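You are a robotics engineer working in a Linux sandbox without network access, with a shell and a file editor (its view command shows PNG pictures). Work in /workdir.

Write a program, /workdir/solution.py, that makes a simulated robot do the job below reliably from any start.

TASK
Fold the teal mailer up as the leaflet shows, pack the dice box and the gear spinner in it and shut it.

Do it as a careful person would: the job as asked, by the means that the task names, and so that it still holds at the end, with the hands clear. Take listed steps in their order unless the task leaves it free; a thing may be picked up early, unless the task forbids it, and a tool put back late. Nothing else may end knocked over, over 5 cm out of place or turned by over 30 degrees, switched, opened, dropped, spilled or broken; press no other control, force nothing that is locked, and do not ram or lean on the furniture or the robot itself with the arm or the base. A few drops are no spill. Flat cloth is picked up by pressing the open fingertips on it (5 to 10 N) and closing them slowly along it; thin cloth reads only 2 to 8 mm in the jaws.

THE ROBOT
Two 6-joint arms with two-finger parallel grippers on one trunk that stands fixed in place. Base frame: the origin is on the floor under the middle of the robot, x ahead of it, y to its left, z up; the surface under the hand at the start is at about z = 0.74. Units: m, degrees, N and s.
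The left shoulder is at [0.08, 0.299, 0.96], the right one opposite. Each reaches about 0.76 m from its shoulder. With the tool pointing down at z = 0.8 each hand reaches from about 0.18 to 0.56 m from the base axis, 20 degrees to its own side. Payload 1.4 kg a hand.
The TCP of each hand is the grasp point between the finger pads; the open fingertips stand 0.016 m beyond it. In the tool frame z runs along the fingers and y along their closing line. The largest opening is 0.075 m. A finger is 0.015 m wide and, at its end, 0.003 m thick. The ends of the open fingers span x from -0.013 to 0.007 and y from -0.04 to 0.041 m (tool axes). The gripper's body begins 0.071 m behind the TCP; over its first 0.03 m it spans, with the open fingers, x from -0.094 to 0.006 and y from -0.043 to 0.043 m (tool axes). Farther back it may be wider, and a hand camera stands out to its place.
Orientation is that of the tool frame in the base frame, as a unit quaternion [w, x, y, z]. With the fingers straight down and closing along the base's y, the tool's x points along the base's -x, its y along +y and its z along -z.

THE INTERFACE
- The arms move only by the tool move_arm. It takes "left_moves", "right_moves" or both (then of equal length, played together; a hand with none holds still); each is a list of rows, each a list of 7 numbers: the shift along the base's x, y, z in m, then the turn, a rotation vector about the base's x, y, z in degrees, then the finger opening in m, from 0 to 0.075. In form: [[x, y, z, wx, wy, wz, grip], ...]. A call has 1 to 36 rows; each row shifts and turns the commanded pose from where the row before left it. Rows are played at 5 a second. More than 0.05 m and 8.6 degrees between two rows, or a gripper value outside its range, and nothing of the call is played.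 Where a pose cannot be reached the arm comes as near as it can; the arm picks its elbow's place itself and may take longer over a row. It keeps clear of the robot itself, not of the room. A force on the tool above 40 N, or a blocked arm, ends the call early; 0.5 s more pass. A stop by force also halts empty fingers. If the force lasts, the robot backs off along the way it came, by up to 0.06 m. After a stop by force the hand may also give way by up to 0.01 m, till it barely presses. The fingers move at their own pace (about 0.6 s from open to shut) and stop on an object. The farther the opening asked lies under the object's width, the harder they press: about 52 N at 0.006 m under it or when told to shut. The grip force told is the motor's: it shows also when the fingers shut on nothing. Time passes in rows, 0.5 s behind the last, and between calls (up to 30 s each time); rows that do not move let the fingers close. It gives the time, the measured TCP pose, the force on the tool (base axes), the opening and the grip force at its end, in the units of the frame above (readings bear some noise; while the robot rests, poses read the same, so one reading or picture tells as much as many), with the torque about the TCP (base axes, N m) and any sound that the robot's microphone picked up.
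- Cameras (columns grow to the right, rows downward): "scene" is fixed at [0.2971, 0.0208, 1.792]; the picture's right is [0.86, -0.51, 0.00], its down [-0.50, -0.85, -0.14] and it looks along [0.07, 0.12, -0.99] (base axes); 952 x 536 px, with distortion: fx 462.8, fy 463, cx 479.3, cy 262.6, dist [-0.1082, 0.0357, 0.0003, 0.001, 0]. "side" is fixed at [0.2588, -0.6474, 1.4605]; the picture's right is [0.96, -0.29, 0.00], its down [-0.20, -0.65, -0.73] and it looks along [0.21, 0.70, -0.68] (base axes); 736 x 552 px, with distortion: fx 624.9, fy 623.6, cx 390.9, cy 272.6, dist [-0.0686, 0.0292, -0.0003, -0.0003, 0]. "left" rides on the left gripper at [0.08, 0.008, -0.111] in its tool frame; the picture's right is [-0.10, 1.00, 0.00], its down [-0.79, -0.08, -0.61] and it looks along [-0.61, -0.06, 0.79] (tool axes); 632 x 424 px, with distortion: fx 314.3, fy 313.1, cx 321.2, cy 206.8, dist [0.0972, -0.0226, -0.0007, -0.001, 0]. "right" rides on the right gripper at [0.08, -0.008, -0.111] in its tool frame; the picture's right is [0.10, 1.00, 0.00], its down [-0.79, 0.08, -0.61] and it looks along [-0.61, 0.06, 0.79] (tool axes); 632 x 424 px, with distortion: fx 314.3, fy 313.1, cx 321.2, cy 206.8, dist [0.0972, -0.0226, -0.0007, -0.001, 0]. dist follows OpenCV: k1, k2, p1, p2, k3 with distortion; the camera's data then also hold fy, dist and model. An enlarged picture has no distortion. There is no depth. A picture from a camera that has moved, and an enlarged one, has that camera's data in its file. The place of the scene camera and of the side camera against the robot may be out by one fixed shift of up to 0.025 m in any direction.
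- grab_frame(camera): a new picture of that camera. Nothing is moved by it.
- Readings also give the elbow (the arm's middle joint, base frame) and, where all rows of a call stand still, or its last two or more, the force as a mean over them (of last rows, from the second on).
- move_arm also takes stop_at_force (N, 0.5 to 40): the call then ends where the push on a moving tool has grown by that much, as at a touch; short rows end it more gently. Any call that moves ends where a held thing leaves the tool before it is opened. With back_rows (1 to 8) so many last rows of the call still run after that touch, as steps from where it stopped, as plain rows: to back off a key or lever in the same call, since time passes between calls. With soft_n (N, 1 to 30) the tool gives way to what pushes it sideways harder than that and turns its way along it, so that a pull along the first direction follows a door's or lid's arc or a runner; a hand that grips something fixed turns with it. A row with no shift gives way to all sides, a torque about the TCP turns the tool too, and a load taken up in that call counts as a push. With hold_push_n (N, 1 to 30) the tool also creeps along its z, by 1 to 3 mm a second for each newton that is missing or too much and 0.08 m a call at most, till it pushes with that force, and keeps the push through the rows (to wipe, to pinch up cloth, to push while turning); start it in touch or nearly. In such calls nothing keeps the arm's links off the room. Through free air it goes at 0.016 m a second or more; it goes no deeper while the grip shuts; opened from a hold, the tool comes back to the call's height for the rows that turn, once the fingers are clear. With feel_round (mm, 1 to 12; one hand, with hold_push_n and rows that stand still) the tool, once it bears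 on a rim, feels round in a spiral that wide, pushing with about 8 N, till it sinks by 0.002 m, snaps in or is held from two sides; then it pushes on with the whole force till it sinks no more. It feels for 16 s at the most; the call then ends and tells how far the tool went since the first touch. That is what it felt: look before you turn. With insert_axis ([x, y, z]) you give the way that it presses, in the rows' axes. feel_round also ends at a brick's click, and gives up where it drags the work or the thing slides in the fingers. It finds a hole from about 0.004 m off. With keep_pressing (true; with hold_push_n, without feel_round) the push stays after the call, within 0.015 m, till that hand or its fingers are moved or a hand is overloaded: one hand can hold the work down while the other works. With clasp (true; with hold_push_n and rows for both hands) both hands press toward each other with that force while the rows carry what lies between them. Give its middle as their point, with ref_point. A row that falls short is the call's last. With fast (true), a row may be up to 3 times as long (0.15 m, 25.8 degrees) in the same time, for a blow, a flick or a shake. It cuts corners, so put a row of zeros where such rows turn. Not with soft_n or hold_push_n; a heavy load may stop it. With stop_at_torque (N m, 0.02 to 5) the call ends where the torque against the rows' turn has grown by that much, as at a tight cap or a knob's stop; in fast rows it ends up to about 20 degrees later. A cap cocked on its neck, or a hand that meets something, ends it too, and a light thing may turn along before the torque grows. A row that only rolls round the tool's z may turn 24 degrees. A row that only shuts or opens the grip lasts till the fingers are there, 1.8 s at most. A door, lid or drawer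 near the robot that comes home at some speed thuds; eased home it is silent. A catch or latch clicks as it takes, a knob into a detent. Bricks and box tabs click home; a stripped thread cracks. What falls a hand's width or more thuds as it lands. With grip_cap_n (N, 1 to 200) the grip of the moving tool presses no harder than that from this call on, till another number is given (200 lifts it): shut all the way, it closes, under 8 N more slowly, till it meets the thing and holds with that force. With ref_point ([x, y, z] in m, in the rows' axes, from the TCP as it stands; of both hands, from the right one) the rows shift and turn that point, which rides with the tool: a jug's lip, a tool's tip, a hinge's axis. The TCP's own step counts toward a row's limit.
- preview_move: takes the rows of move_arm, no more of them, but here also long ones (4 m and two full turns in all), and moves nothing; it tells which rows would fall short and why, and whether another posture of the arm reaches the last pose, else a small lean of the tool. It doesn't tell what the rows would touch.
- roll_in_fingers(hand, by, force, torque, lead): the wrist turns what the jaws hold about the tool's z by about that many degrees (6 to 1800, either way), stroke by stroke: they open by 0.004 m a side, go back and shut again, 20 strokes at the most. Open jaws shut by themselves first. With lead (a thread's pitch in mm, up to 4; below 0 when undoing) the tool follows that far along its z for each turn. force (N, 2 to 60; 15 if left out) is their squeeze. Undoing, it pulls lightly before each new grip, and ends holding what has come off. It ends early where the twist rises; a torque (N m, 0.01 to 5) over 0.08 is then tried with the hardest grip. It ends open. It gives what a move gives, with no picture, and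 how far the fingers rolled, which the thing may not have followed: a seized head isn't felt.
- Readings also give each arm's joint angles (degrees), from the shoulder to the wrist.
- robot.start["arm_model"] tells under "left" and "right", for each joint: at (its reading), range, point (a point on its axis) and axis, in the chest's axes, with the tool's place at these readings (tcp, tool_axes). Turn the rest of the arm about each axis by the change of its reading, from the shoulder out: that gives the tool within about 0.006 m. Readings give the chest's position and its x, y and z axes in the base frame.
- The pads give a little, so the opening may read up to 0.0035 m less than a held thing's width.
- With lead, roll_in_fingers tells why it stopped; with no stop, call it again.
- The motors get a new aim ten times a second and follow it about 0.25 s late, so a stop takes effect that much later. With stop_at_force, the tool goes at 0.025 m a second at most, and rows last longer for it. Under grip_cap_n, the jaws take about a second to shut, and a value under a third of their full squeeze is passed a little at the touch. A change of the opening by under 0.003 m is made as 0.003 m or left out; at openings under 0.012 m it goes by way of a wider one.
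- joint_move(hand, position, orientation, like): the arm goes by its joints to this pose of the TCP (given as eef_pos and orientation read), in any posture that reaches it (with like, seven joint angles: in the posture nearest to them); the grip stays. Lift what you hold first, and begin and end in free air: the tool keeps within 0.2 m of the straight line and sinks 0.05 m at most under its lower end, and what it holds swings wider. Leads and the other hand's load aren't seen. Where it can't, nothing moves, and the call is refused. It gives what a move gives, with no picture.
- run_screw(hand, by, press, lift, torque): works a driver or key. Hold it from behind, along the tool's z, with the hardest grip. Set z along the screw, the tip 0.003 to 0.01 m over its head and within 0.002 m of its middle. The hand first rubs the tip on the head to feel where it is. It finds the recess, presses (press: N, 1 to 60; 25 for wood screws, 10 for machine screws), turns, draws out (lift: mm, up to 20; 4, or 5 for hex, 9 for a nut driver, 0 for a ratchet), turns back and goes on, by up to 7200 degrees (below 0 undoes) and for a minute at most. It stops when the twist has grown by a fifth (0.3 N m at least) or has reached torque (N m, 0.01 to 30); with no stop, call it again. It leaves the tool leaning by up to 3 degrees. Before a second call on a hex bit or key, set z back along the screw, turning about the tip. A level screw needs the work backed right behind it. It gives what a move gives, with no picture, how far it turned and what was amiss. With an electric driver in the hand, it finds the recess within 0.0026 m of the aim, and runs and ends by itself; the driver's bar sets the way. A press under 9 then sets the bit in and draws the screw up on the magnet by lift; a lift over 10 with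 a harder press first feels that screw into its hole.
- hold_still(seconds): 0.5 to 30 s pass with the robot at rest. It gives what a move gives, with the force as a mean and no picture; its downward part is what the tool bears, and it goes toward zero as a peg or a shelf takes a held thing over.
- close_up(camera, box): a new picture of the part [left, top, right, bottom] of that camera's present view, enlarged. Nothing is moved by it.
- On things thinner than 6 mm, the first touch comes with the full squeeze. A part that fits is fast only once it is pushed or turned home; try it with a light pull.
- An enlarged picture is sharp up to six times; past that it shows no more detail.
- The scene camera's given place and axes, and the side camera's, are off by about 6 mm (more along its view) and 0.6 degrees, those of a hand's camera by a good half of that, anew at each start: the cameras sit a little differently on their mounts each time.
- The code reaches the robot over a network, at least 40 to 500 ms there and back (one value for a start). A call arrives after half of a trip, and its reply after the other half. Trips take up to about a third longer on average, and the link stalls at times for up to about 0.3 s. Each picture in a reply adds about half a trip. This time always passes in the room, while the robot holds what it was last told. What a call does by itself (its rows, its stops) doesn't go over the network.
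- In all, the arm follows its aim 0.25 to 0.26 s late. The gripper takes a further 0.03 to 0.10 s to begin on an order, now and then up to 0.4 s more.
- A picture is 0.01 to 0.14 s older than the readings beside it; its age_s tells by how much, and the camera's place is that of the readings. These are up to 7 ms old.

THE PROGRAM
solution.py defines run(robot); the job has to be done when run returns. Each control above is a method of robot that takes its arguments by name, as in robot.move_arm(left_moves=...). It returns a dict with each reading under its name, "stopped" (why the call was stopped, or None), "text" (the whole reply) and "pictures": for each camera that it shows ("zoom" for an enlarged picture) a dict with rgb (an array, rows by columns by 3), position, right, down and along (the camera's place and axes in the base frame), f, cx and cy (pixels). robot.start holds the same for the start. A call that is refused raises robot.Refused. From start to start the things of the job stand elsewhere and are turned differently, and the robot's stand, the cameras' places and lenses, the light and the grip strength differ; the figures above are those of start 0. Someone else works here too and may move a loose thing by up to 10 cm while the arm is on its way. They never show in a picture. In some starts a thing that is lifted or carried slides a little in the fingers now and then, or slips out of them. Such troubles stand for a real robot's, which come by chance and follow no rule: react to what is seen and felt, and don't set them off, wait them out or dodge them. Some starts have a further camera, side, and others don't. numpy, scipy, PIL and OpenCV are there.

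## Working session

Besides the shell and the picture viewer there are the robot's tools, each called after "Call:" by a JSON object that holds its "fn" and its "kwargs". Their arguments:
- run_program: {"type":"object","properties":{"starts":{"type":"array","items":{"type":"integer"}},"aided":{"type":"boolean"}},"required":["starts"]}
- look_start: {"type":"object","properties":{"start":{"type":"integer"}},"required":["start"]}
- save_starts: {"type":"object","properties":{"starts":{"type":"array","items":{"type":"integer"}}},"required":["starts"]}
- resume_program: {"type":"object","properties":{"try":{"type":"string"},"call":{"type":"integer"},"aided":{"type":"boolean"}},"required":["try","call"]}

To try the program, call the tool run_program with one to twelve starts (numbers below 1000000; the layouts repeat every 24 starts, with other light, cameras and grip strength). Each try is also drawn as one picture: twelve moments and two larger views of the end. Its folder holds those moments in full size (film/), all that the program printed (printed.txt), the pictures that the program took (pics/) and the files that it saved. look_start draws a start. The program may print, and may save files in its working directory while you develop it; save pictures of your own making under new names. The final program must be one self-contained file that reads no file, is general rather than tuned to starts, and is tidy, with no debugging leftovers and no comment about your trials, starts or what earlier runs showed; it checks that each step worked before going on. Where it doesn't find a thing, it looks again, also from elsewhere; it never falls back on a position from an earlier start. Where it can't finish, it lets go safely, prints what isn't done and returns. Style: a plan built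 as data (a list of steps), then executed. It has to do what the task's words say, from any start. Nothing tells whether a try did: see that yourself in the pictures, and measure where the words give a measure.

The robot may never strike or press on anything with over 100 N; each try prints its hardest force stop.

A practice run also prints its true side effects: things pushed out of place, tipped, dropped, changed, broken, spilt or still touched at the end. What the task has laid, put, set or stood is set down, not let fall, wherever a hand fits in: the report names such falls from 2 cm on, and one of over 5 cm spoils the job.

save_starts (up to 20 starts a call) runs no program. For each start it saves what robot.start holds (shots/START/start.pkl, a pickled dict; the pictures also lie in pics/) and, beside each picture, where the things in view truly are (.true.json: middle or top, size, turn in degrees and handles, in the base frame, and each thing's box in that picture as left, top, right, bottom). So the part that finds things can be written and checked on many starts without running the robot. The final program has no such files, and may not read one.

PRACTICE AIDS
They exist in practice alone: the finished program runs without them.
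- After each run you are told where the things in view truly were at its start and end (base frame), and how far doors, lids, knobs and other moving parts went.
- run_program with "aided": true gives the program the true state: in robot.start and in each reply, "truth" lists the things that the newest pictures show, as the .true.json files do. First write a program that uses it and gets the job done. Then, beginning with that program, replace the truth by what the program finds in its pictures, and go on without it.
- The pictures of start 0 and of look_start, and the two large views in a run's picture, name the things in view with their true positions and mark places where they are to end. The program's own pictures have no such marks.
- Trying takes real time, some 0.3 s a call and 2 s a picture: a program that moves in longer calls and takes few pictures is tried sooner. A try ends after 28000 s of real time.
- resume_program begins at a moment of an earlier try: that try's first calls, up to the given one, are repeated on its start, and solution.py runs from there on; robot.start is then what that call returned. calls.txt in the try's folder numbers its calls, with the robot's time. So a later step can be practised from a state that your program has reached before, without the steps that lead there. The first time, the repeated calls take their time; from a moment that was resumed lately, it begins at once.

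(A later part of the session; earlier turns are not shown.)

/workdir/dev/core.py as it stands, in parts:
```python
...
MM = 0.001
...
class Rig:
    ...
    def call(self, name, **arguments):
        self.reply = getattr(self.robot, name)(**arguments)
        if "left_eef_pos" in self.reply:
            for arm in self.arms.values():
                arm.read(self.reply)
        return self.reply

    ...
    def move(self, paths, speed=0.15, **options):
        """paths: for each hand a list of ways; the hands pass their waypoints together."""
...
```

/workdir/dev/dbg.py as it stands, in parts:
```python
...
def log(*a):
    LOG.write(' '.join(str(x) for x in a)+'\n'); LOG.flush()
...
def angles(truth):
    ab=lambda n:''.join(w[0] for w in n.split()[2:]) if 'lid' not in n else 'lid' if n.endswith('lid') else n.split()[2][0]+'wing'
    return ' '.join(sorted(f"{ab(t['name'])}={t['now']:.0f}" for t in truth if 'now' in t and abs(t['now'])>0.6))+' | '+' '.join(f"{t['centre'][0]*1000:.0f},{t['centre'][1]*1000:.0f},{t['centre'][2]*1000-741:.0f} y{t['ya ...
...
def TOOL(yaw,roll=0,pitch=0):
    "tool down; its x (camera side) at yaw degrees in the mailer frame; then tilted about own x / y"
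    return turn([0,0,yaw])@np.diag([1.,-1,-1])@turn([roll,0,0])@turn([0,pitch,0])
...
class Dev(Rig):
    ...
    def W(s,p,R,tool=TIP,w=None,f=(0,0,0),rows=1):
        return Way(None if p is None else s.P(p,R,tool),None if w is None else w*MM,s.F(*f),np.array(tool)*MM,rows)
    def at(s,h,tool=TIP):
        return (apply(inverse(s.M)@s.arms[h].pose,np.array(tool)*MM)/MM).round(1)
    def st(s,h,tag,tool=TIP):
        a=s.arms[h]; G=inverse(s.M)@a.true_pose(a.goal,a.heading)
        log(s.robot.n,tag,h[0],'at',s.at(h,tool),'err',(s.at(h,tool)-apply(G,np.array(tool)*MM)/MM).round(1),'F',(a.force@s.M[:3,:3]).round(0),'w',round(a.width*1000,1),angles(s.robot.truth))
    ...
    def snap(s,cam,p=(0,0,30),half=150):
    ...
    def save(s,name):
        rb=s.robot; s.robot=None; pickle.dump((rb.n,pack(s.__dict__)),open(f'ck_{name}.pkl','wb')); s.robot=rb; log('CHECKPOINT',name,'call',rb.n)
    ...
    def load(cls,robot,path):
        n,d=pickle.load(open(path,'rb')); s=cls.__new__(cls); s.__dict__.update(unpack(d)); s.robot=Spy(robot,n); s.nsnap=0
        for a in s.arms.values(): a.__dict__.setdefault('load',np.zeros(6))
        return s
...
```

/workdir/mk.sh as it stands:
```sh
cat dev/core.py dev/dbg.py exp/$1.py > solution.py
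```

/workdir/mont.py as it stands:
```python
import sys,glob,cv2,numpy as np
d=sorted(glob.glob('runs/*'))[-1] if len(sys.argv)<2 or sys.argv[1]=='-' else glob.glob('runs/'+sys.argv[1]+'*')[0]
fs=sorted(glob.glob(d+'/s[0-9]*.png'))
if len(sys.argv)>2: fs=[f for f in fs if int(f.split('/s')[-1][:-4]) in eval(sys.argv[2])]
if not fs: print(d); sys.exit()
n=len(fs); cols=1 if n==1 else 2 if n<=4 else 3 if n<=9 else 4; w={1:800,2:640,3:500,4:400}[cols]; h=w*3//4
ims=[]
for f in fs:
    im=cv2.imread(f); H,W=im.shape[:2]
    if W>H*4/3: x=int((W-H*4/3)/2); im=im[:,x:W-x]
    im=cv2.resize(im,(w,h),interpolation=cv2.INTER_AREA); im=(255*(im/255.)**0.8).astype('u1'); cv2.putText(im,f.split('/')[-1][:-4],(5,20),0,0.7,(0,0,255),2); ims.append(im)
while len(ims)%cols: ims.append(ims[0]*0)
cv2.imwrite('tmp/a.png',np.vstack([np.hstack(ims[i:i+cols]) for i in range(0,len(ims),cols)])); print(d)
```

Call:
{"fn": "resume_program", "kwargs": {"try": "010_start22", "call": 39, "aided": true}}

```text
start 22: the program ran to its end; ended at 76 s after 13 calls; force stops 0; side effects: order box is still touched; picture: runs/014_start22/film.png
truly, at the start (base frame, m): teal mailer middle [0.38, 0.037, 0.741], turned -85.0 degrees; dice box middle [0.351, -0.26, 0.749], turned 95.0 degrees; teal mailer inside top [0.384, 0.037, 0.743], turned -85.0 degrees; gear spinner middle [0.537, 0.261, 0.748], turned 26.0 degrees; teal mailer right inner wall middle [0.397, -0.143, 0.741], turned to -0.0 degrees (shut 90.0, open 0.0); teal mailer right wall top middle [0.394, -0.11, 0.741], turned to -0.0 degrees (shut 90.0, open 0.0); teal mailer right outer wall middle [0.391, -0.076, 0.741], turned to -0.0 degrees (shut 90.0, open 0.0); teal mailer right front ear middle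 [0.309, -0.072, 0.741], turned to -0.0 degrees (shut 90.0, open 0.0); teal mailer right back ear middle [0.47, -0.058, 0.741], turned to 0.0 degrees (shut 90.0, open 0.0); teal mailer front wall middle [0.299, 0.03, 0.741], turned to 0.0 degrees (shut 90.0, open 0.0); teal mailer right lid wing middle [0.551, -0.042, 0.741], turned to 0.0 degrees (shut 90.0, open 0.0); teal mailer back wall middle [0.462, 0.045, 0.741], turned to -0.0 degrees (shut 90.0, open 0.0); teal mailer lid middle [0.542, 0.052, 0.741], turned to -0.0 degrees (shut 90.0, open 0.0); teal mailer left inner wall middle [0.364, 0.217, 0.741], turned to -0.0 degrees (shut 90.0, open 0.0); teal mailer left front ear middle [0.291, 0.132, 0.741], turned to -0.0 degrees (shut 90.0, open 0.0); teal mailer left outer wall middle [0.37, 0.151, 0.741], turned to -0.0 degrees (shut 90.0, open 0.0)
truly, at the end (base frame, m): teal mailer middle [0.379, 0.037, 0.741], turned -85.0 degrees; dice box middle [0.351, -0.26, 0.749], turned 95.0 degrees; teal mailer inside top [0.383, 0.038, 0.743], turned -85.0 degrees; gear spinner middle [0.537, 0.261, 0.748], turned 26.0 degrees; teal mailer front wall middle [0.298, 0.03, 0.742], turned to 0.1 degrees (shut 90.0, open 0.0); teal mailer right front ear middle [0.308, -0.072, 0.742], turned to 0.0 degrees (shut 90.0, open 0.0); teal mailer right outer wall middle [0.389, -0.076, 0.742], turned to 0.0 degrees (shut 90.0, open 0.0); teal mailer right wall top middle [0.392, -0.11, 0.742], turned to 0.0 degrees (shut 90.0, open 0.0); teal mailer left front ear middle [0.29, 0.132, 0.742], turned to 0.0 degrees (shut 90.0, open 0.0); teal mailer right inner wall middle [0.395, -0.143, 0.742], turned to 0.0 degrees (shut 90.0, open 0.0); teal mailer back wall middle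 [0.461, 0.045, 0.741], turned to -0.0 degrees (shut 90.0, open 0.0); teal mailer right back ear middle [0.468, -0.058, 0.742], turned to 0.0 degrees (shut 90.0, open 0.0); teal mailer left outer wall middle [0.369, 0.151, 0.742], turned to 0.0 degrees (shut 90.0, open 0.0); teal mailer left wall top middle [0.366, 0.184, 0.742], turned to -0.0 degrees (shut 90.0, open 0.0); teal mailer left back ear middle [0.45, 0.147, 0.742], turned to 0.0 degrees (shut 90.0, open 0.0); teal mailer left inner wall middle [0.363, 0.217, 0.742], turned to -0.0 degrees (shut 90.0, open 0.0)
truly, parts that move: teal mailer right inner wall turns from 90 (shut) to 0 (open) degrees: -0 at the start, -0 to -0 on the way, 0 at the end; teal mailer right wall top turns from 90 (shut) to 0 (open) degrees: -0 at the start, -0 to -0 on the way, 0 at the end; teal mailer right outer wall turns from 90 (shut) to 0 (open) degrees: -0 at the start, -0 to -0 on the way, 0 at the end; teal mailer right front ear turns from 90 (shut) to 0 (open) degrees: -0 at the start, -0 to -0 on the way, 0 at the end; teal mailer right back ear turns from 90 (shut) to 0 (open) degrees: 0 at the start, 0 to 0 on the way, 0 at the end; teal mailer front wall turns from 90 (shut) to 0 (open) degrees: 0 at the start, 0 to 10.8 on the way, 0.1 at the end; teal mailer right lid wing turns from 90 (shut) to 0 (open) degrees: 0 at the start, 0 to 0 on the way, 0 at the end; teal mailer back wall turns from 90 (shut) to 0 (open) degrees: -0 at the start, -0 to -0 on the way, -0 at the end
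```

```bash
cd /workdir && d=$(python3 mont.py) && cut -c1-150 $d/log.txt
```

```text
40 hover r at [  37.8 -115.5    7.7] err [-1.9  0.1  1. ] F [ 0. -0.  1.] w 75.0  | 380,37,0 y-85 t0
41 p r at [ 39.7 -42.1   0.2] err [-0.5 -3.3 -2.9] F [-1.  2. 16.] w 74.8  | 380,37,0 y-85 t0
41 p r at [  39.7 -118.6   -2.1] err [-0.5 -3.4 -1.8] F [-1.  2. 16.] w 74.8  | 380,37,0 y-85 t0
42   snap 1  | 380,37,0 y-85 t0
43 shut r at [  39.7 -118.7   -2.1] err [-0.4 -3.3 -1.8] F [-0. -1. 16.] w 70.6  | 380,37,0 y-85 t0
44   snap 2  | 380,37,0 y-85 t0
45 0 r at [ 39.4 -44.    0.4] err [ 0.4  0.7 -2.6] F [ 1. -1. 13.] w 70.6 fw=2 | 380,37,0 y-85 t0
46 -4 r at [ 38.9 -44.    0.5] err [-0.5  0.4 -2.5] F [ 1. -2. 14.] w 70.4 fw=6 | 380,37,0 y-85 t0
47 -8 r at [ 39.6 -43.3  -0.1] err [ 0.2  1.1 -3.1] F [ 1. -3. 13.] w 70.4 fw=11 | 380,37,0 y-85 t0
48 -15 r at [ 38.6 -39.5  -1.6] err [-0.8  4.9 -4.6] F [ 1. -2. 13.] w 59.8  | 379,37,0 y-85 t0
49 -25 r at [ 38.6 -39.6  -2.4] err [-0.8  4.8 -5.4] F [ 2. -2. 12.] w 59.6  | 379,37,0 y-85 t0
50   snap 3  | 379,37,0 y-85 t0
CHECKPOINT up call 50
51 open r at [ 38.3 -45.5   0.9] err [-1.6 -1.5 -2.1] F [ 1. -3. 14.] w 73.9  | 379,37,0 y-85 t0
52   snap 4  | 379,37,0 y-85 t0
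```

View /workdir/tmp/a.png

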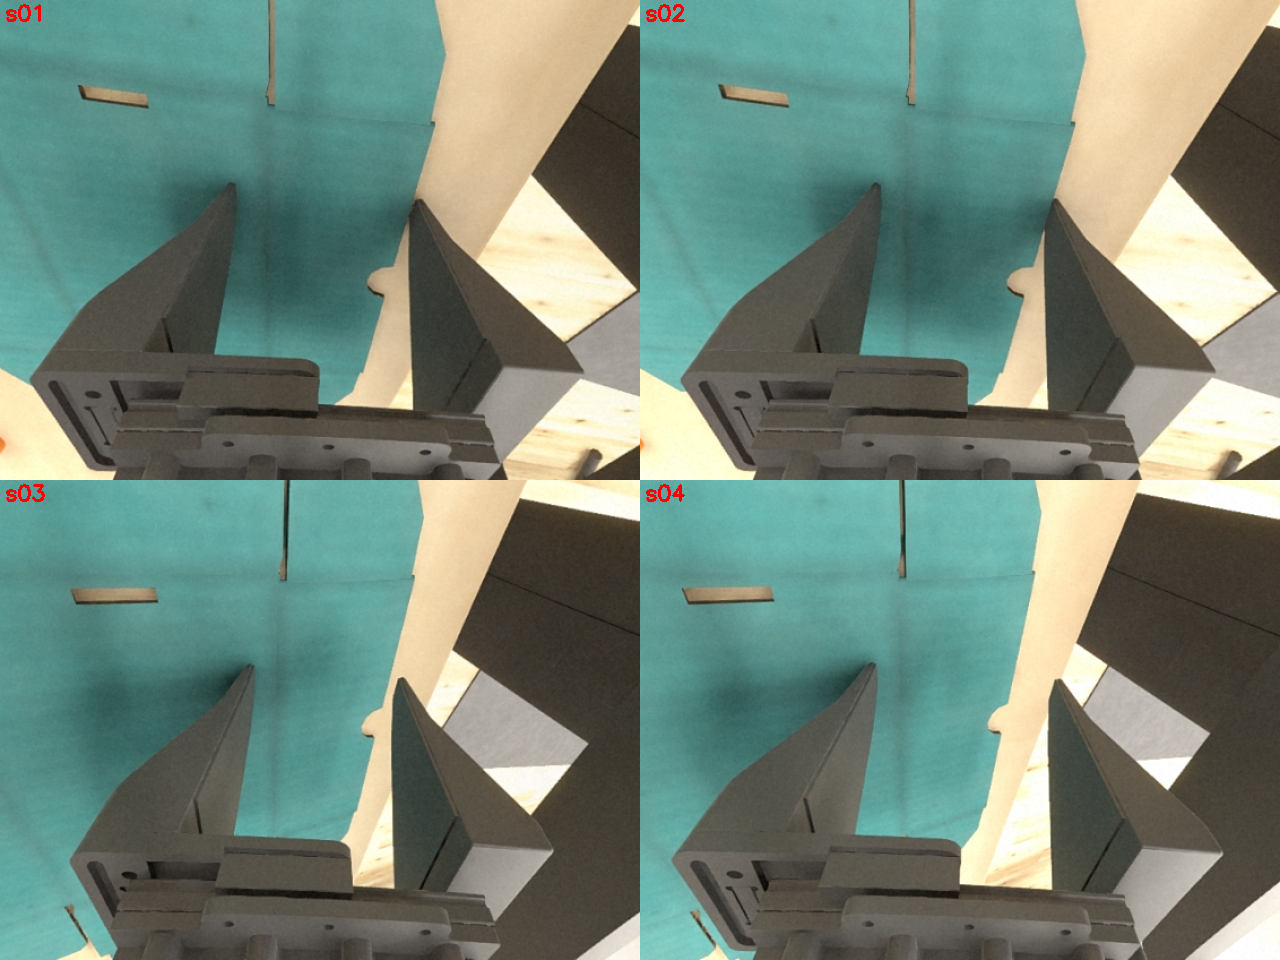

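```bash
cd /workdir && cat > exp/e9.py <<'E'
def run(robot):
    b=Dev.load(robot,'/workdir/runs/010_start22/ck_cal.pkl'); h='right'
    for cap,P,top in ((12,25,-30),(12,25,-50)):
        I=(-1,-39,16); O=(-1,37.5,16); R0=TOOL(0,2.5,0); X=40
        b.move({h:[b.W([X,-38,40],R0,I,75),b.W([X,-38,10],R0,I)]}); b.st(h,'hover',O)
        b.move({h:[b.W([X,-38,2],R0,I),b.W(None,R0,(-1,-25,16),f=(0,0,-P),rows=2)]},0.05); b.st(h,'p',I)
        b.move({h:[b.W(None,R0,(-1,-25,16),w=55,f=(0,0,-P),rows=5)]},grip_cap_n=cap); b.st(h,'shut',O); log(b.reply['right_gripper_force'])
        w=b.arms[h].width/MM; I=(-1,-w/2-1.5,16); p=b.at(h,I); p[2]=2
        b.move({h:[b.W(p,TOOL(0,top,0),I,f=(0,0,-P),rows=2)]},0.2); b.st(h,top,I); log(b.reply['right_gripper_force'])
        b.snap(h)
        for k in range(3): b.call('hold_still',seconds=1); b.st(h,'hold',I)
        b.move({h:[b.W(None,R0,I,w=75,f=(0,0,-P),rows=4)]}); b.st(h,'open',I); b.snap(h)
        b.move({h:[b.W(p+[0,0,60],TOOL(0,top,0),I)]}); b.st(h,'away',I)
        if 'fw' in angles(b.robot.truth): break
E
sh mk.sh e9
```

```text
(no output)
```

Call:
{"fn": "resume_program", "kwargs": {"try": "010_start22", "call": 39, "aided": true}}

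```text
start 22: the program crashed; ended at 72 s after 10 calls; force stops 0; side effects: order box front is still touched; picture: runs/015_start22/film.png
truly, at the start (base frame, m): teal mailer middle [0.38, 0.037, 0.741], turned -85.0 degrees; dice box middle [0.351, -0.26, 0.749], turned 95.0 degrees; teal mailer inside top [0.384, 0.037, 0.743], turned -85.0 degrees; gear spinner middle [0.537, 0.261, 0.748], turned 26.0 degrees; teal mailer right inner wall middle [0.397, -0.143, 0.741], turned to -0.0 degrees (shut 90.0, open 0.0); teal mailer right wall top middle [0.394, -0.11, 0.741], turned to -0.0 degrees (shut 90.0, open 0.0); teal mailer right outer wall middle [0.391, -0.076, 0.741], turned to -0.0 degrees (shut 90.0, open 0.0); teal mailer right front ear middle [0.309, -0.072, 0.741], turned to -0.0 degrees (shut 90.0, open 0.0); teal mailer right back ear middle [0.47, -0.058, 0.741], turned to 0.0 degrees (shut 90.0, open 0.0); teal mailer front wall middle [0.299, 0.03, 0.741], turned to 0.0 degrees (shut 90.0, open 0.0); teal mailer right lid wing middle [0.551, -0.042, 0.741], turned to 0.0 degrees (shut 90.0, open 0.0); teal mailer back wall middle [0.462, 0.045, 0.741], turned to -0.0 degrees (shut 90.0, open 0.0); teal mailer lid middle [0.542, 0.052, 0.741], turned to -0.0 degrees (shut 90.0, open 0.0); teal mailer left inner wall middle [0.364, 0.217, 0.741], turned to -0.0 degrees (shut 90.0, open 0.0); teal mailer left front ear middle [0.291, 0.132, 0.741], turned to -0.0 degrees (shut 90.0, open 0.0); teal mailer left outer wall middle [0.37, 0.151, 0.741], turned to -0.0 degrees (shut 90.0, open 0.0)
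truly, at the end (base frame, m): teal mailer middle [0.38, 0.037, 0.742], turned -85.0 degrees; dice box middle [0.351, -0.26, 0.749], turned 95.0 degrees; teal mailer inside top [0.384, 0.037, 0.743], turned -85.0 degrees; gear spinner middle [0.537, 0.261, 0.748], turned 26.0 degrees; teal mailer front wall middle [0.299, 0.03, 0.741], turned to 0.0 degrees (shut 90.0, open 0.0); teal mailer right front ear middle [0.309, -0.072, 0.742], turned to 0.1 degrees (shut 90.0, open 0.0); teal mailer right outer wall middle [0.391, -0.076, 0.742], turned to 0.0 degrees (shut 90.0, open 0.0); teal mailer right wall top middle [0.394, -0.11, 0.742], turned to -0.0 degrees (shut 90.0, open 0.0); teal mailer left front ear middle [0.291, 0.132, 0.742], turned to 0.0 degrees (shut 90.0, open 0.0); teal mailer right inner wall middle [0.397, -0.143, 0.742], turned to -0.0 degrees (shut 90.0, open 0.0); teal mailer back wall middle [0.462, 0.045, 0.742], turned to -0.0 degrees (shut 90.0, open 0.0); teal mailer right back ear middle [0.47, -0.058, 0.742], turned to 0.0 degrees (shut 90.0, open 0.0); teal mailer left outer wall middle [0.37, 0.151, 0.742], turned to -0.0 degrees (shut 90.0, open 0.0); teal mailer left wall top middle [0.367, 0.184, 0.742], turned to -0.0 degrees (shut 90.0, open 0.0); teal mailer left back ear middle [0.451, 0.146, 0.742], turned to 0.0 degrees (shut 90.0, open 0.0); teal mailer left inner wall middle [0.364, 0.217, 0.742], turned to -0.0 degrees (shut 90.0, open 0.0)
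truly, parts that move: teal mailer right inner wall turns from 90 (shut) to 0 (open) degrees: -0 at the start, -0 to -0 on the way, -0 at the end; teal mailer right wall top turns from 90 (shut) to 0 (open) degrees: -0 at the start, -0 to -0 on the way, -0 at the end; teal mailer right outer wall turns from 90 (shut) to 0 (open) degrees: -0 at the start, -0 to -0 on the way, 0 at the end; teal mailer right front ear turns from 90 (shut) to 0 (open) degrees: -0 at the start, -0 to 0.1 on the way, 0.1 at the end; teal mailer right back ear turns from 90 (shut) to 0 (open) degrees: 0 at the start, 0 to 0 on the way, 0 at the end; teal mailer front wall turns from 90 (shut) to 0 (open) degrees: 0 at the start, -0.4 to 0 on the way, 0 at the end; teal mailer right lid wing turns from 90 (shut) to 0 (open) degrees: 0 at the start, 0 to 0 on the way, 0 at the end; teal mailer back wall turns from 90 (shut) to 0 (open) degrees: -0 at the start, -0 to -0 on the way, -0 at the end
Traceback (most recent call last):
  File "solution.py", line 573, in run
    b.move({h:[b.W(p+[0,0,60],TOOL(0,top,0),I)]}); b.st(h,'away',I)
    ~~~~~~^^^^^^^^^^^^^^^^^^^^^^^^^^^^^^^^^^^^^^^
  File "solution.py", line 439, in move
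    return self.play({s: self.rows(arms[s], poses[s], grips[s], loads[s]) for s in paths}, **options)
                         ~~~~~~~~~^^^^^^^^^^^^^^^^^^^^^^^^^^^^^^^^^^^^^^^
  File "solution.py", line 392, in rows
    raise OutOfReach(f"the {arm.side} hand cannot reach {T[:3, 3].round(3)}")
<run_path>.OutOfReach: the right hand cannot reach [ 0.306 -0.006  0.83 ]
```

```bash
cd /workdir && d=$(python3 mont.py) && cut -c1-150 $d/log.txt
```

```text
40 hover r at [  38.  -114.2    7.1] err [-1.9  0.5  0.4] F [-0. -0.  1.] w 75.0  | 380,37,0 y-85 t0
41 p r at [ 38.5 -43.2  -0.2] err [-0.4 -4.3 -2.3] F [-1.  4. 25.] w 74.6  | 380,37,1 y-85 t0
42 shut r at [  40.7 -126.7   -0.6] err [  0.5 -12.7   0.8] F [-1.  1. 25.] w 55.0  | 380,37,1 y-85 t0
3.8
43 -30 r at [ 37.8 -56.   -1.7] err [-2.5  4.2 -3.7] F [ 1. -3. 24.] w 53.0  | 380,37,1 y-85 t0
0.1
44   snap 1  | 380,37,1 y-85 t0
45 hold r at [ 37.9 -56.1  -2. ] err [-2.4  4.1 -4. ] F [ 0. -2. 24.] w 53.0  | 380,37,1 y-85 t0
46 hold r at [ 37.9 -56.1  -2. ] err [-2.4  4.1 -4. ] F [ 1. -1. 24.] w 53.0  | 380,37,1 y-85 t0
47 hold r at [ 37.9 -56.1  -2. ] err [-2.4  4.1 -4. ] F [ 2. -2. 24.] w 53.0  | 380,37,1 y-85 t0
48 open r at [ 39.4 -64.2   2.2] err [-1.6 -4.1  0.9] F [ 1. -3. 25.] w 73.7  | 380,37,1 y-85 t0
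49   snap 2  | 380,37,1 y-85 t0
```

```bash
cd /workdir && cat > exp/e9.py <<'E'
def run(robot):
    b=Dev.load(robot,'/workdir/runs/010_start22/ck_cal.pkl'); h='right'
    for cap,P,top in ((10,22,-25),(10,22,-25)):
        I=(-1,-39,16); O=(-1,37.5,16); R0=TOOL(0,3.5,0); X=40
        b.move({h:[b.W([X,-39,40],R0,I,75),b.W([X,-39,10],R0,I)]}); b.st(h,'hover',O)
        b.move({h:[b.W([X,-39,3],R0,I),b.W(None,R0,(-1,-8,16),f=(0,0,-P),rows=2)]},0.05); b.st(h,'p',I); b.st(h,'p',O)
        b.move({h:[b.W(None,R0,(-1,-8,16),w=55,f=(0,0,-P),rows=5)]},grip_cap_n=cap); b.st(h,'shut',O); log(b.reply['right_gripper_force'])
        w=b.arms[h].width/MM; I=(-1,-w/2-1.5,16); p=b.at(h,I); p[2]=2; p[1]+=3
        b.move({h:[b.W(p,TOOL(0,top,0),I,f=(0,0,-P),rows=2)]},0.2); b.st(h,top,I); log(b.reply['right_gripper_force'])
        b.snap(h)
        if 'fw' in angles(b.robot.truth): b.save('up')
        for k in range(3): b.call('hold_still',seconds=1); b.st(h,'hold',I)
        b.move({h:[b.W(None,R0,I,w=75,f=(0,0,-P),rows=4)]}); b.st(h,'open',I); b.snap(h)
        b.move({h:[b.W(p+[0,0,25],TOOL(0,top,0),I)]}); b.st(h,'away',I)
        if 'fw' in angles(b.robot.truth): break
E
sh mk.sh e9
```

```text
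(no output)
```

Call:
{"fn": "resume_program", "kwargs": {"try": "010_start22", "call": 39, "aided": true}}

```text
start 22: the program ran to its end; ended at 77 s after 11 calls; force stops 0; side effects: none; picture: runs/016_start22/film.png
truly, at the start (base frame, m): teal mailer middle [0.38, 0.037, 0.741], turned -85.0 degrees; dice box middle [0.351, -0.26, 0.749], turned 95.0 degrees; teal mailer inside top [0.384, 0.037, 0.743], turned -85.0 degrees; gear spinner middle [0.537, 0.261, 0.748], turned 26.0 degrees; teal mailer right inner wall middle [0.397, -0.143, 0.741], turned to -0.0 degrees (shut 90.0, open 0.0); teal mailer right wall top middle [0.394, -0.11, 0.741], turned to -0.0 degrees (shut 90.0, open 0.0); teal mailer right outer wall middle [0.391, -0.076, 0.741], turned to -0.0 degrees (shut 90.0, open 0.0); teal mailer right front ear middle [0.309, -0.072, 0.741], turned to -0.0 degrees (shut 90.0, open 0.0); teal mailer right back ear middle [0.47, -0.058, 0.741], turned to 0.0 degrees (shut 90.0, open 0.0); teal mailer front wall middle [0.299, 0.03, 0.741], turned to 0.0 degrees (shut 90.0, open 0.0); teal mailer right lid wing middle [0.551, -0.042, 0.741], turned to 0.0 degrees (shut 90.0, open 0.0); teal mailer back wall middle [0.462, 0.045, 0.741], turned to -0.0 degrees (shut 90.0, open 0.0); teal mailer lid middle [0.542, 0.052, 0.741], turned to -0.0 degrees (shut 90.0, open 0.0); teal mailer left inner wall middle [0.364, 0.217, 0.741], turned to -0.0 degrees (shut 90.0, open 0.0); teal mailer left front ear middle [0.291, 0.132, 0.741], turned to -0.0 degrees (shut 90.0, open 0.0); teal mailer left outer wall middle [0.37, 0.151, 0.741], turned to -0.0 degrees (shut 90.0, open 0.0)
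truly, at the end (base frame, m): teal mailer middle [0.381, 0.037, 0.742], turned -85.0 degrees; dice box middle [0.351, -0.26, 0.749], turned 95.0 degrees; teal mailer inside top [0.385, 0.038, 0.743], turned -85.0 degrees; gear spinner middle [0.537, 0.261, 0.748], turned 26.0 degrees; teal mailer front wall middle [0.3, 0.03, 0.746], turned to 8.4 degrees (shut 90.0, open 0.0); teal mailer right front ear middle [0.31, -0.072, 0.746], turned to 0.0 degrees (shut 90.0, open 0.0); teal mailer right outer wall middle [0.391, -0.076, 0.742], turned to 0.0 degrees (shut 90.0, open 0.0); teal mailer right wall top middle [0.395, -0.11, 0.742], turned to 0.0 degrees (shut 90.0, open 0.0); teal mailer left front ear middle [0.291, 0.132, 0.746], turned to 0.0 degrees (shut 90.0, open 0.0); teal mailer back wall middle [0.463, 0.045, 0.742], turned to -0.0 degrees (shut 90.0, open 0.0); teal mailer right inner wall middle [0.398, -0.143, 0.742], turned to 0.0 degrees (shut 90.0, open 0.0); teal mailer right back ear middle [0.471, -0.057, 0.742], turned to 0.0 degrees (shut 90.0, open 0.0); teal mailer left outer wall middle [0.37, 0.151, 0.742], turned to 0.0 degrees (shut 90.0, open 0.0); teal mailer left wall top middle [0.367, 0.184, 0.742], turned to 0.0 degrees (shut 90.0, open 0.0); teal mailer left back ear middle [0.451, 0.147, 0.742], turned to 0.0 degrees (shut 90.0, open 0.0); teal mailer left inner wall middle [0.364, 0.217, 0.742], turned to 0.0 degrees (shut 90.0, open 0.0)
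truly, parts that move: teal mailer right inner wall turns from 90 (shut) to 0 (open) degrees: -0 at the start, -0 to -0 on the way, 0 at the end; teal mailer right wall top turns from 90 (shut) to 0 (open) degrees: -0 at the start, -0 to -0 on the way, 0 at the end; teal mailer right outer wall turns from 90 (shut) to 0 (open) degrees: -0 at the start, -0 to -0 on the way, 0 at the end; teal mailer right front ear turns from 90 (shut) to 0 (open) degrees: -0 at the start, -0 to -0 on the way, 0 at the end; teal mailer right back ear turns from 90 (shut) to 0 (open) degrees: 0 at the start, 0 to 0 on the way, 0 at the end; teal mailer front wall turns from 90 (shut) to 0 (open) degrees: 0 at the start, 0 to 8.4 on the way, 8.4 at the end; teal mailer right lid wing turns from 90 (shut) to 0 (open) degrees: 0 at the start, 0 to 0 on the way, 0 at the end; teal mailer back wall turns from 90 (shut) to 0 (open) degrees: -0 at the start, -0 to -0 on the way, -0 at the end
```

```bash
cd /workdir && d=$(python3 mont.py) && cut -c1-150 $d/log.txt
```

```text
40 hover r at [  40.2 -116.1    5.5] err [ 0.1 -0.6  0.2] F [ 2. -2.  1.] w 75.0  | 380,37,0 y-85 t0
41 p r at [ 39.  -42.7   0.1] err [-0.3 -3.2 -3. ] F [-2.  3. 23.] w 74.6  | 380,37,0 y-85 t0
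41 p r at [  39.6 -119.1   -2.8] err [ 0.  -3.2 -1.1] F [-2.  3. 23.] w 74.6  | 380,37,0 y-85 t0
42 shut r at [  40.2 -121.    -3. ] err [-0.2 -5.8 -1. ] F [-1.  0. 22.] w 67.1  | 380,37,1 y-85 t0
6.3
43 -25 r at [ 39.1 -45.3  -3.1] err [-0.6  0.1 -5.1] F [ 1. -2. 20.] w 56.1 fw=8 | 381,37,1 y-85 t0
0.1
44   snap 1 fw=8 | 381,37,1 y-85 t0
CHECKPOINT up call 44
45 hold r at [ 38.8 -45.5  -3.1] err [-0.9 -0.1 -5.1] F [-0. -2. 20.] w 56.1 fw=8 | 381,37,1 y-85 t0
46 hold r at [ 38.8 -45.5  -3.1] err [-0.9 -0.1 -5.1] F [ 0. -1. 20.] w 56.1 fw=8 | 381,37,1 y-85 t0
47 hold r at [ 38.8 -45.5  -3.1] err [-0.9 -0.1 -5.1] F [ 1. -2. 20.] w 56.1 fw=8 | 381,37,1 y-85 t0
48 open r at [ 39.9 -52.5  -0.7] err [-0.7 -7.  -1.6] F [-1.  0. 22.] w 73.9 fw=8 | 381,37,1 y-85 t0
49   snap 2 fw=8 | 381,37,1 y-85 t0
50 away r at [ 35.4 -46.5  25.3] err [-4.4 -1.3 -1.7] F [ 2. -2.  1.] w 75.0 fw=8 | 381,37,1 y-85 t0
```

```bash
cd /workdir
cat > exp/e10.py <<'E'
def run(robot):
    b=Dev.load(robot,'/workdir/runs/016_start22/ck_up.pkl'); h='right'
    I=(-1,-39,16); O=(-1,37.5,16); C=(5,0,16); RL=TOOL(180,0,-40); RR=TOOL(0,40,0); X=55
    b.move({h:[b.W(None,RR,I,w=75),b.W([40,-45,25],TOOL(0,-25,0),I),b.W([X,-125,40],TOOL(0,0,0),O),b.W([X,-125,20],RR,O),b.W([X,-120,2.5],RR,O)]},grip_cap_n=200); b.st(h,'ready',O)
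    b.move({'left':[b.W([-55,25,70],RL,C,0),b.W([-55,25,10],RL,C),b.W([-55,25,3],RL,C),b.W(None,RL,C,f=(0,0,-12))]}); b.st('left','hold',C)
    b.move({h:[b.W([X,-105,3],RR,O)]},0.04); b.st(h,'under',O); b.snap(h)
    def arc(a,r=48): return b.W([X,-51.5-r*np.cos(np.radians(a)),2+r*np.sin(np.radians(a))],RR,O)
    last=0
    for top in (25,45,65,90,105,120,140,165):
        b.move({h:[arc(a) for a in np.arange(last,top,10)]+[arc(top)]},0.06); b.st(h,top,O)
        if top in(45,90,140): b.snap(h)
        last=max(top-50,0); b.move({h:[arc(a) for a in np.arange(top,last,-10)]+[arc(last)]},0.06); b.st(h,'   back',O)
        if top in (90,120): b.call('hold_still',seconds=10); b.st(h,'   wait',O)
    b.snap(h)
E
sh mk.sh e10
```

```text
(no output)
```

Call:
{"fn": "resume_program", "kwargs": {"try": "016_start22", "call": 44, "aided": true}}

```text
start 22: the program ran to its end; ended at 132 s after 26 calls; force stops 0; side effects: order box is still touched; picture: runs/017_start22/film.png
truly, at the start (base frame, m): teal mailer middle [0.38, 0.037, 0.741], turned -85.0 degrees; dice box middle [0.351, -0.26, 0.749], turned 95.0 degrees; teal mailer inside top [0.384, 0.037, 0.743], turned -85.0 degrees; gear spinner middle [0.537, 0.261, 0.748], turned 26.0 degrees; teal mailer right inner wall middle [0.397, -0.143, 0.741], turned to -0.0 degrees (shut 90.0, open 0.0); teal mailer right wall top middle [0.394, -0.11, 0.741], turned to -0.0 degrees (shut 90.0, open 0.0); teal mailer right outer wall middle [0.391, -0.076, 0.741], turned to -0.0 degrees (shut 90.0, open 0.0); teal mailer right front ear middle [0.309, -0.072, 0.741], turned to -0.0 degrees (shut 90.0, open 0.0); teal mailer right back ear middle [0.47, -0.058, 0.741], turned to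 0.0 degrees (shut 90.0, open 0.0); teal mailer front wall middle [0.299, 0.03, 0.741], turned to 0.0 degrees (shut 90.0, open 0.0); teal mailer right lid wing middle [0.551, -0.042, 0.741], turned to 0.0 degrees (shut 90.0, open 0.0); teal mailer back wall middle [0.462, 0.045, 0.741], turned to -0.0 degrees (shut 90.0, open 0.0); teal mailer lid middle [0.542, 0.052, 0.741], turned to -0.0 degrees (shut 90.0, open 0.0); teal mailer left inner wall middle [0.364, 0.217, 0.741], turned to -0.0 degrees (shut 90.0, open 0.0); teal mailer left front ear middle [0.291, 0.132, 0.741], turned to -0.0 degrees (shut 90.0, open 0.0); teal mailer left outer wall middle [0.37, 0.151, 0.741], turned to -0.0 degrees (shut 90.0, open 0.0)
truly, at the end (base frame, m): teal mailer middle [0.388, 0.034, 0.741], turned -80.0 degrees; dice box middle [0.351, -0.26, 0.749], turned 95.0 degrees; teal mailer inside top [0.392, 0.035, 0.743], turned -80.0 degrees; gear spinner middle [0.537, 0.261, 0.748], turned 26.0 degrees; teal mailer left outer wall middle [0.368, 0.146, 0.742], turned to 0.2 degrees (shut 90.0, open 0.0); teal mailer left back ear middle [0.449, 0.149, 0.742], turned to 0.0 degrees (shut 90.0, open 0.0); teal mailer back wall middle [0.469, 0.049, 0.742], turned to 0.0 degrees (shut 90.0, open 0.0); teal mailer left wall top middle [0.362, 0.18, 0.742], turned to -0.0 degrees (shut 90.0, open 0.0); teal mailer right outer wall middle [0.409, -0.078, 0.742], turned to 0.0 degrees (shut 90.0, open 0.0); teal mailer right front ear middle [0.328, -0.081, 0.746], turned to 0.0 degrees (shut 90.0, open 0.0); teal mailer front wall middle [0.308, 0.02, 0.746], turned to 9.2 degrees (shut 90.0, open 0.0); teal mailer left front ear middle [0.291, 0.121, 0.746], turned to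 0.0 degrees (shut 90.0, open 0.0); teal mailer left inner wall middle [0.356, 0.212, 0.742], turned to -0.0 degrees (shut 90.0, open 0.0); teal mailer right wall top middle [0.415, -0.111, 0.742], turned to 0.0 degrees (shut 90.0, open 0.0); teal mailer left lid wing middle [0.532, 0.156, 0.742], turned to 0.0 degrees (shut 90.0, open 0.0); teal mailer right back ear middle [0.486, -0.052, 0.742], turned to 0.0 degrees (shut 90.0, open 0.0)
truly, parts that move: teal mailer right inner wall turns from 90 (shut) to 0 (open) degrees: -0 at the start, -0 to -0 on the way, 0 at the end; teal mailer right wall top turns from 90 (shut) to 0 (open) degrees: -0 at the start, -0 to -0 on the way, 0 at the end; teal mailer right outer wall turns from 90 (shut) to 0 (open) degrees: -0 at the start, -0 to -0 on the way, 0 at the end; teal mailer right front ear turns from 90 (shut) to 0 (open) degrees: -0 at the start, -0 to -0 on the way, 0 at the end; teal mailer right back ear turns from 90 (shut) to 0 (open) degrees: 0 at the start, 0 to 0 on the way, 0 at the end; teal mailer front wall turns from 90 (shut) to 0 (open) degrees: 0 at the start, 0 to 23.8 on the way, 9.2 at the end; teal mailer right lid wing turns from 90 (shut) to 0 (open) degrees: 0 at the start, 0 to 0 on the way, 0 at the end; teal mailer back wall turns from 90 (shut) to 0 (open) degrees: -0 at the start, -0 to 1 on the way, 0 at the end
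```

```bash
cd /workdir && d=$(python3 mont.py) && cut -c1-150 $d/log.txt
```

```text
45 ready r at [  54.5 -121.7    1.3] err [-1.  -1.4 -0.3] F [ 0. -0.  0.] w 75.0 fw=8 | 381,37,1 y-85 t0
46 hold l at [-58.3  23.8   0.6] err [-3.3 -1.2 -2.4] F [ 0.  0. 13.] w 0.0 fw=8 | 381,37,0 y-85 t0
47 under r at [  56.7 -107.     2.5] err [ 1.8 -2.  -0.6] F [ 1. -1. -0.] w 75.0 fw=8 | 381,37,0 y-85 t0
48   snap 1 fw=8 | 381,37,0 y-85 t0
49 25 r at [  58.6 -102.2   15.3] err [ 3.6 -7.2 -7. ] F [ 0. -0. -2.] w 75.0 fw=20 | 383,36,1 y-83 t0
50    back r at [  57.9 -102.9    1.7] err [ 2.9 -3.4 -0.3] F [ 2. -2.  4.] w 75.0 fw=10 | 383,36,0 y-83 t0
51 45 r at [ 63.3 -96.6  24.9] err [  8.3 -11.2 -11. ] F [ 1. -1. -4.] w 75.0 bw=1 fw=24 | 387,35,1 y-81 t1
52   snap 2 bw=1 fw=24 | 387,35,1 y-81 t1
53    back r at [  55.2 -100.7    2. ] err [ 0.2 -1.2 -0. ] F [-0.  1.  0.] w 75.0 fw=10 | 387,35,0 y-81 t0
54 65 r at [ 54.5 -70.8  45.4] err [-0.5  1.  -0.1] F [ 1. -0. -1.] w 75.0 fw=9 | 388,34,0 y-80 t0
55    back r at [ 55.5 -97.5  15.2] err [0.5 0.4 0.8] F [1. 0. 1.] w 75.0 fw=9 | 388,34,0 y-80 t0
56 90 r at [ 54.8 -50.4  49.6] err [-0.6  1.4  0.6] F [ 1. -1.  0.] w 75.0 fw=9 | 388,34,0 y-80 t0
57   snap 3 fw=9 | 388,34,0 y-80 t0
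58    back r at [ 54.9 -87.3  33.5] err [-0.5  1.2  1.4] F [-0.  0.  2.] w 75.0 fw=9 | 388,34,0 y-80 t0
59    wait r at [ 55.2 -88.2  32.8] err [-0.   0.2  0.4] F [-1.  1.  1.] w 75.0 fw=9 | 388,34,0 y-80 t0
60 105 r at [ 55.3 -38.7  49. ] err [0.4 0.3 0.6] F [ 2. -2.  1.] w 75.0 fw=9 | 388,34,0 y-80 t0
61    back r at [ 56.  -79.2  40.4] err [ 1.  -0.2 -0.9] F [1. 0. 0.] w 75.0 fw=9 | 388,34,0 y-80 t0
62 120 r at [ 55.  -27.2  45.4] err [-0.   0.3  1.8] F [ 1. -2.  1.] w 75.0 fw=9 | 388,34,0 y-80 t0
63    back r at [ 53.  -65.6  47.2] err [-2.   2.3  0.1] F [-1.  1. -1.] w 75.0 fw=9 | 388,34,0 y-80 t0
64    wait r at [ 53.6 -66.   46.8] err [-1.4  1.9 -0.3] F [-1.  2. -1.] w 75.0 fw=9 | 388,34,0 y-80 t0
65 140 r at [ 55.6 -15.1  33.7] err [ 0.6 -0.4  0.8] F [ 1. -2.  1.] w 75.0 fw=9 | 388,34,0 y-80 t0
66   snap 4 fw=9 | 388,34,0 y-80 t0
67    back r at [ 54.4 -50.3  49.1] err [-0.6  1.2 -0.9] F [-1.  1. -1.] w 75.0 fw=9 | 388,34,0 y-80 t0
68 165 r at [47.5  1.1 26. ] err [-7.5  6.2 11.6] F [ 2. -3.  4.] w 75.0 fw=9 | 388,34,0 y-80 t0
69    back r at [ 53.3 -29.2  46. ] err [-1.7  2.   0.5] F [-1.  2.  0.] w 75.0 fw=9 | 388,34,0 y-80 t0
70   snap 5 fw=9 | 388,34,0 y-80 t0
```

View /workdir/tmp/a.png

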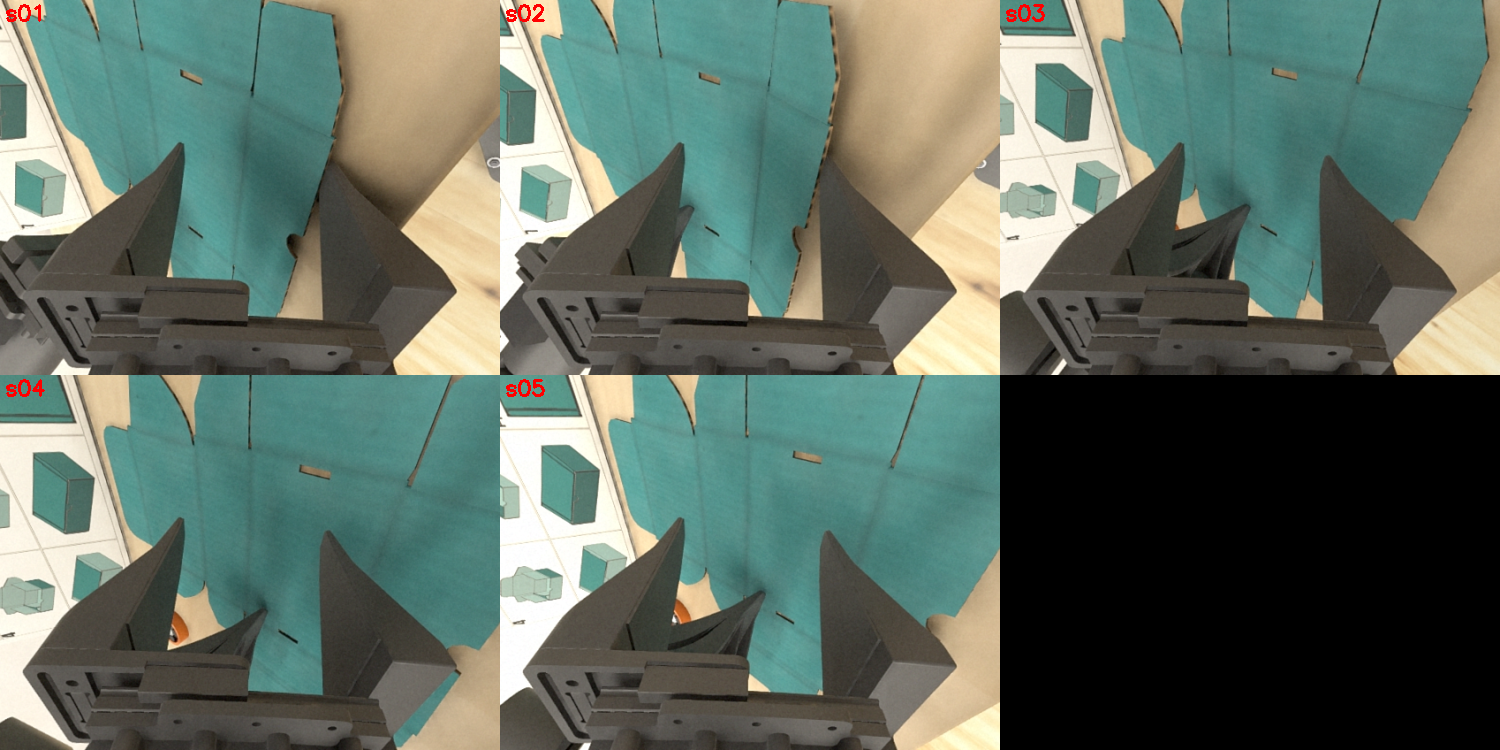

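```bash
cd /workdir
cat > exp/e10.py <<'E'
def ang(b,name):
    t=[t['now'] for t in b.robot.truth if t['name']=='teal mailer '+name]; return t[0] if t else None
def run(robot):
    b=Dev.load(robot,'/workdir/runs/016_start22/ck_up.pkl'); h='right'; X=30; P=22
    I=(-1,-39,16); O=(-1,37.5,16); R0=TOOL(0,0,0); top=-25
    for k,nt in enumerate((-25,-35,-35)):
        b.move({h:[b.W(None,R0,I,w=75,f=(0,0,-5),rows=3),b.W([X,-40,15],TOOL(0,top,0),I),b.W([X,-40,12],R0,I)]},grip_cap_n=200); b.st(h,'hover',I); top=nt
        b.move({h:[b.W([X,-40,3],R0,I),b.W(None,R0,I,f=(0,0,-P),rows=2)]},0.05)
        b.move({h:[b.W(None,R0,I,w=20,f=(0,0,-P),rows=6)]},grip_cap_n=10); b.st(h,'shut',O); log(b.reply['right_gripper_force'])
        w=b.arms[h].width/MM; J=(-1,-w/2-1.5,16); p=b.at(h,J); p[2]=2; p[1]+=3
        for a in (top/3,top*2/3,top):
            b.move({h:[b.W(p,TOOL(0,a,0),J,f=(0,0,-P),rows=2)]},0.1); b.st(h,a,J)
        b.snap(h); b.save(f'p{k}')
    b.move({h:[b.W(None,R0,I,w=75,f=(0,0,-5),rows=3),b.W([X,-40,15],TOOL(0,top,0),I),b.W([X,-40,12],R0,I)]},grip_cap_n=200); b.st(h,'hover',I)
    b.snap(h); b.save('end')
E
sh mk.sh e10
```

```text
(no output)
```

Call:
{"fn": "resume_program", "kwargs": {"try": "016_start22", "call": 44, "aided": true}}

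```text
start 22: the program crashed; ended at 96 s after 12 calls; force stops 0; side effects: order box is still touched; order box front is still touched; picture: runs/018_start22/film.png
truly, at the start (base frame, m): teal mailer middle [0.38, 0.037, 0.741], turned -85.0 degrees; dice box middle [0.351, -0.26, 0.749], turned 95.0 degrees; teal mailer inside top [0.384, 0.037, 0.743], turned -85.0 degrees; gear spinner middle [0.537, 0.261, 0.748], turned 26.0 degrees; teal mailer right inner wall middle [0.397, -0.143, 0.741], turned to -0.0 degrees (shut 90.0, open 0.0); teal mailer right wall top middle [0.394, -0.11, 0.741], turned to -0.0 degrees (shut 90.0, open 0.0); teal mailer right outer wall middle [0.391, -0.076, 0.741], turned to -0.0 degrees (shut 90.0, open 0.0); teal mailer right front ear middle [0.309, -0.072, 0.741], turned to -0.0 degrees (shut 90.0, open 0.0); teal mailer right back ear middle [0.47, -0.058, 0.741], turned to 0.0 degrees (shut 90.0, open 0.0); teal mailer front wall middle [0.299, 0.03, 0.741], turned to 0.0 degrees (shut 90.0, open 0.0); teal mailer right lid wing middle [0.551, -0.042, 0.741], turned to 0.0 degrees (shut 90.0, open 0.0); teal mailer back wall middle [0.462, 0.045, 0.741], turned to -0.0 degrees (shut 90.0, open 0.0); teal mailer lid middle [0.542, 0.052, 0.741], turned to -0.0 degrees (shut 90.0, open 0.0); teal mailer left inner wall middle [0.364, 0.217, 0.741], turned to -0.0 degrees (shut 90.0, open 0.0); teal mailer left front ear middle [0.291, 0.132, 0.741], turned to -0.0 degrees (shut 90.0, open 0.0); teal mailer left outer wall middle [0.37, 0.151, 0.741], turned to -0.0 degrees (shut 90.0, open 0.0)
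truly, at the end (base frame, m): teal mailer middle [0.384, 0.038, 0.741], turned -85.0 degrees; dice box middle [0.351, -0.26, 0.749], turned 95.0 degrees; teal mailer inside top [0.388, 0.039, 0.743], turned -85.0 degrees; gear spinner middle [0.537, 0.261, 0.748], turned 26.0 degrees; teal mailer front wall middle [0.308, 0.031, 0.758], turned to 34.0 degrees (shut 90.0, open 0.0); teal mailer right front ear middle [0.318, -0.071, 0.758], turned to 0.0 degrees (shut 90.0, open 0.0); teal mailer right outer wall middle [0.395, -0.075, 0.742], turned to 0.4 degrees (shut 90.0, open 0.0); teal mailer right wall top middle [0.398, -0.109, 0.742], turned to -0.0 degrees (shut 90.0, open 0.0); teal mailer left front ear middle [0.299, 0.133, 0.758], turned to 0.0 degrees (shut 90.0, open 0.0); teal mailer back wall middle [0.466, 0.046, 0.742], turned to 0.0 degrees (shut 90.0, open 0.0); teal mailer right inner wall middle [0.401, -0.142, 0.742], turned to -0.0 degrees (shut 90.0, open 0.0); teal mailer left outer wall middle [0.373, 0.152, 0.742], turned to 0.1 degrees (shut 90.0, open 0.0); teal mailer right back ear middle [0.474, -0.056, 0.742], turned to 0.0 degrees (shut 90.0, open 0.0); teal mailer left wall top middle [0.37, 0.186, 0.742], turned to -0.0 degrees (shut 90.0, open 0.0); teal mailer left back ear middle [0.455, 0.148, 0.742], turned to 0.0 degrees (shut 90.0, open 0.0); teal mailer left inner wall middle [0.367, 0.218, 0.742], turned to -0.0 degrees (shut 90.0, open 0.0)
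truly, parts that move: teal mailer right inner wall turns from 90 (shut) to 0 (open) degrees: -0 at the start, -0 to -0 on the way, -0 at the end; teal mailer right wall top turns from 90 (shut) to 0 (open) degrees: -0 at the start, -0 to -0 on the way, -0 at the end; teal mailer right outer wall turns from 90 (shut) to 0 (open) degrees: -0 at the start, -0 to 0.5 on the way, 0.4 at the end; teal mailer right front ear turns from 90 (shut) to 0 (open) degrees: -0 at the start, -0 to -0 on the way, 0 at the end; teal mailer right back ear turns from 90 (shut) to 0 (open) degrees: 0 at the start, 0 to 0 on the way, 0 at the end; teal mailer front wall turns from 90 (shut) to 0 (open) degrees: 0 at the start, 0 to 34 on the way, 34 at the end; teal mailer right lid wing turns from 90 (shut) to 0 (open) degrees: 0 at the start, 0 to 0 on the way, 0 at the end; teal mailer back wall turns from 90 (shut) to 0 (open) degrees: -0 at the start, -0 to 0.1 on the way, 0 at the end
Traceback (most recent call last):
  File "solution.py", line 572, in run
    b.move({h:[b.W(p,TOOL(0,a,0),J,f=(0,0,-P),rows=2)]},0.1); b.st(h,a,J)
    ~~~~~~^^^^^^^^^^^^^^^^^^^^^^^^^^^^^^^^^^^^^^^^^^^^^^^^^^
  File "solution.py", line 439, in move
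    return self.play({s: self.rows(arms[s], poses[s], grips[s], loads[s]) for s in paths}, **options)
                         ~~~~~~~~~^^^^^^^^^^^^^^^^^^^^^^^^^^^^^^^^^^^^^^^
  File "solution.py", line 392, in rows
    raise OutOfReach(f"the {arm.side} hand cannot reach {T[:3, 3].round(3)}")
<run_path>.OutOfReach: the right hand cannot reach [0.32  0.004 0.775]
```

```bash
cd /workdir && d=$(python3 mont.py) && cut -c1-150 $d/log.txt
```

```text
45 hover r at [ 29.9 -40.1  10.4] err [-0.1 -0.1 -1.6] F [-2.  3. -1.] w 75.0 fw=8 | 381,37,1 y-85 t0
47 shut r at [  30.7 -119.5   -0. ] err [ 0.7 -3.  -3. ] F [-0. -0. 22.] w 67.5 fw=8 | 381,37,0 y-85 t0
9.9
48 -8.333333333333334 r at [ 29.9 -45.9  -1. ] err [-0.8 -2.2 -3. ] F [-0. -2. 21.] w 67.1 fw=17 | 381,37,0 y-85 t0
49 -16.666666666666668 r at [ 29.2 -45.8  -1.4] err [-1.5 -2.1 -3.4] F [-0. -2. 21.] w 64.0 fw=26 | 381,37,0 y-85 t0
50 -25 r at [ 28.7 -46.1  -2.6] err [-2.  -2.4 -4.6] F [ 1. -2. 21.] w 57.0 fw=29 | 384,38,0 y-85 t0
51   snap 1 fw=29 | 384,38,0 y-85 t0
CHECKPOINT p0 call 51
52 hover r at [ 30.9 -39.9  11.9] err [ 0.9  0.1 -0.1] F [ 0.  1. -0.] w 74.8 fw=9 | 385,38,1 y-85 t0
54 shut r at [  31.2 -117.9   -0.6] err [ 1.2 -1.4 -3.6] F [ 0. -0. 22.] w 64.9 fw=9 | 384,38,1 y-85 t0
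9.7
55 -11.666666666666666 r at [ 31.  -44.1  -1. ] err [-0.2 -0.6 -3. ] F [ 1. -3. 20.] w 64.2 fw=21 | 384,38,0 y-85 t0
56 -23.333333333333332 r at [ 30.6 -44.8  -1.7] err [-0.6 -1.3 -3.7] F [ 1. -3. 21.] w 61.2 fw=34 | 384,38,0 y-85 t0
```

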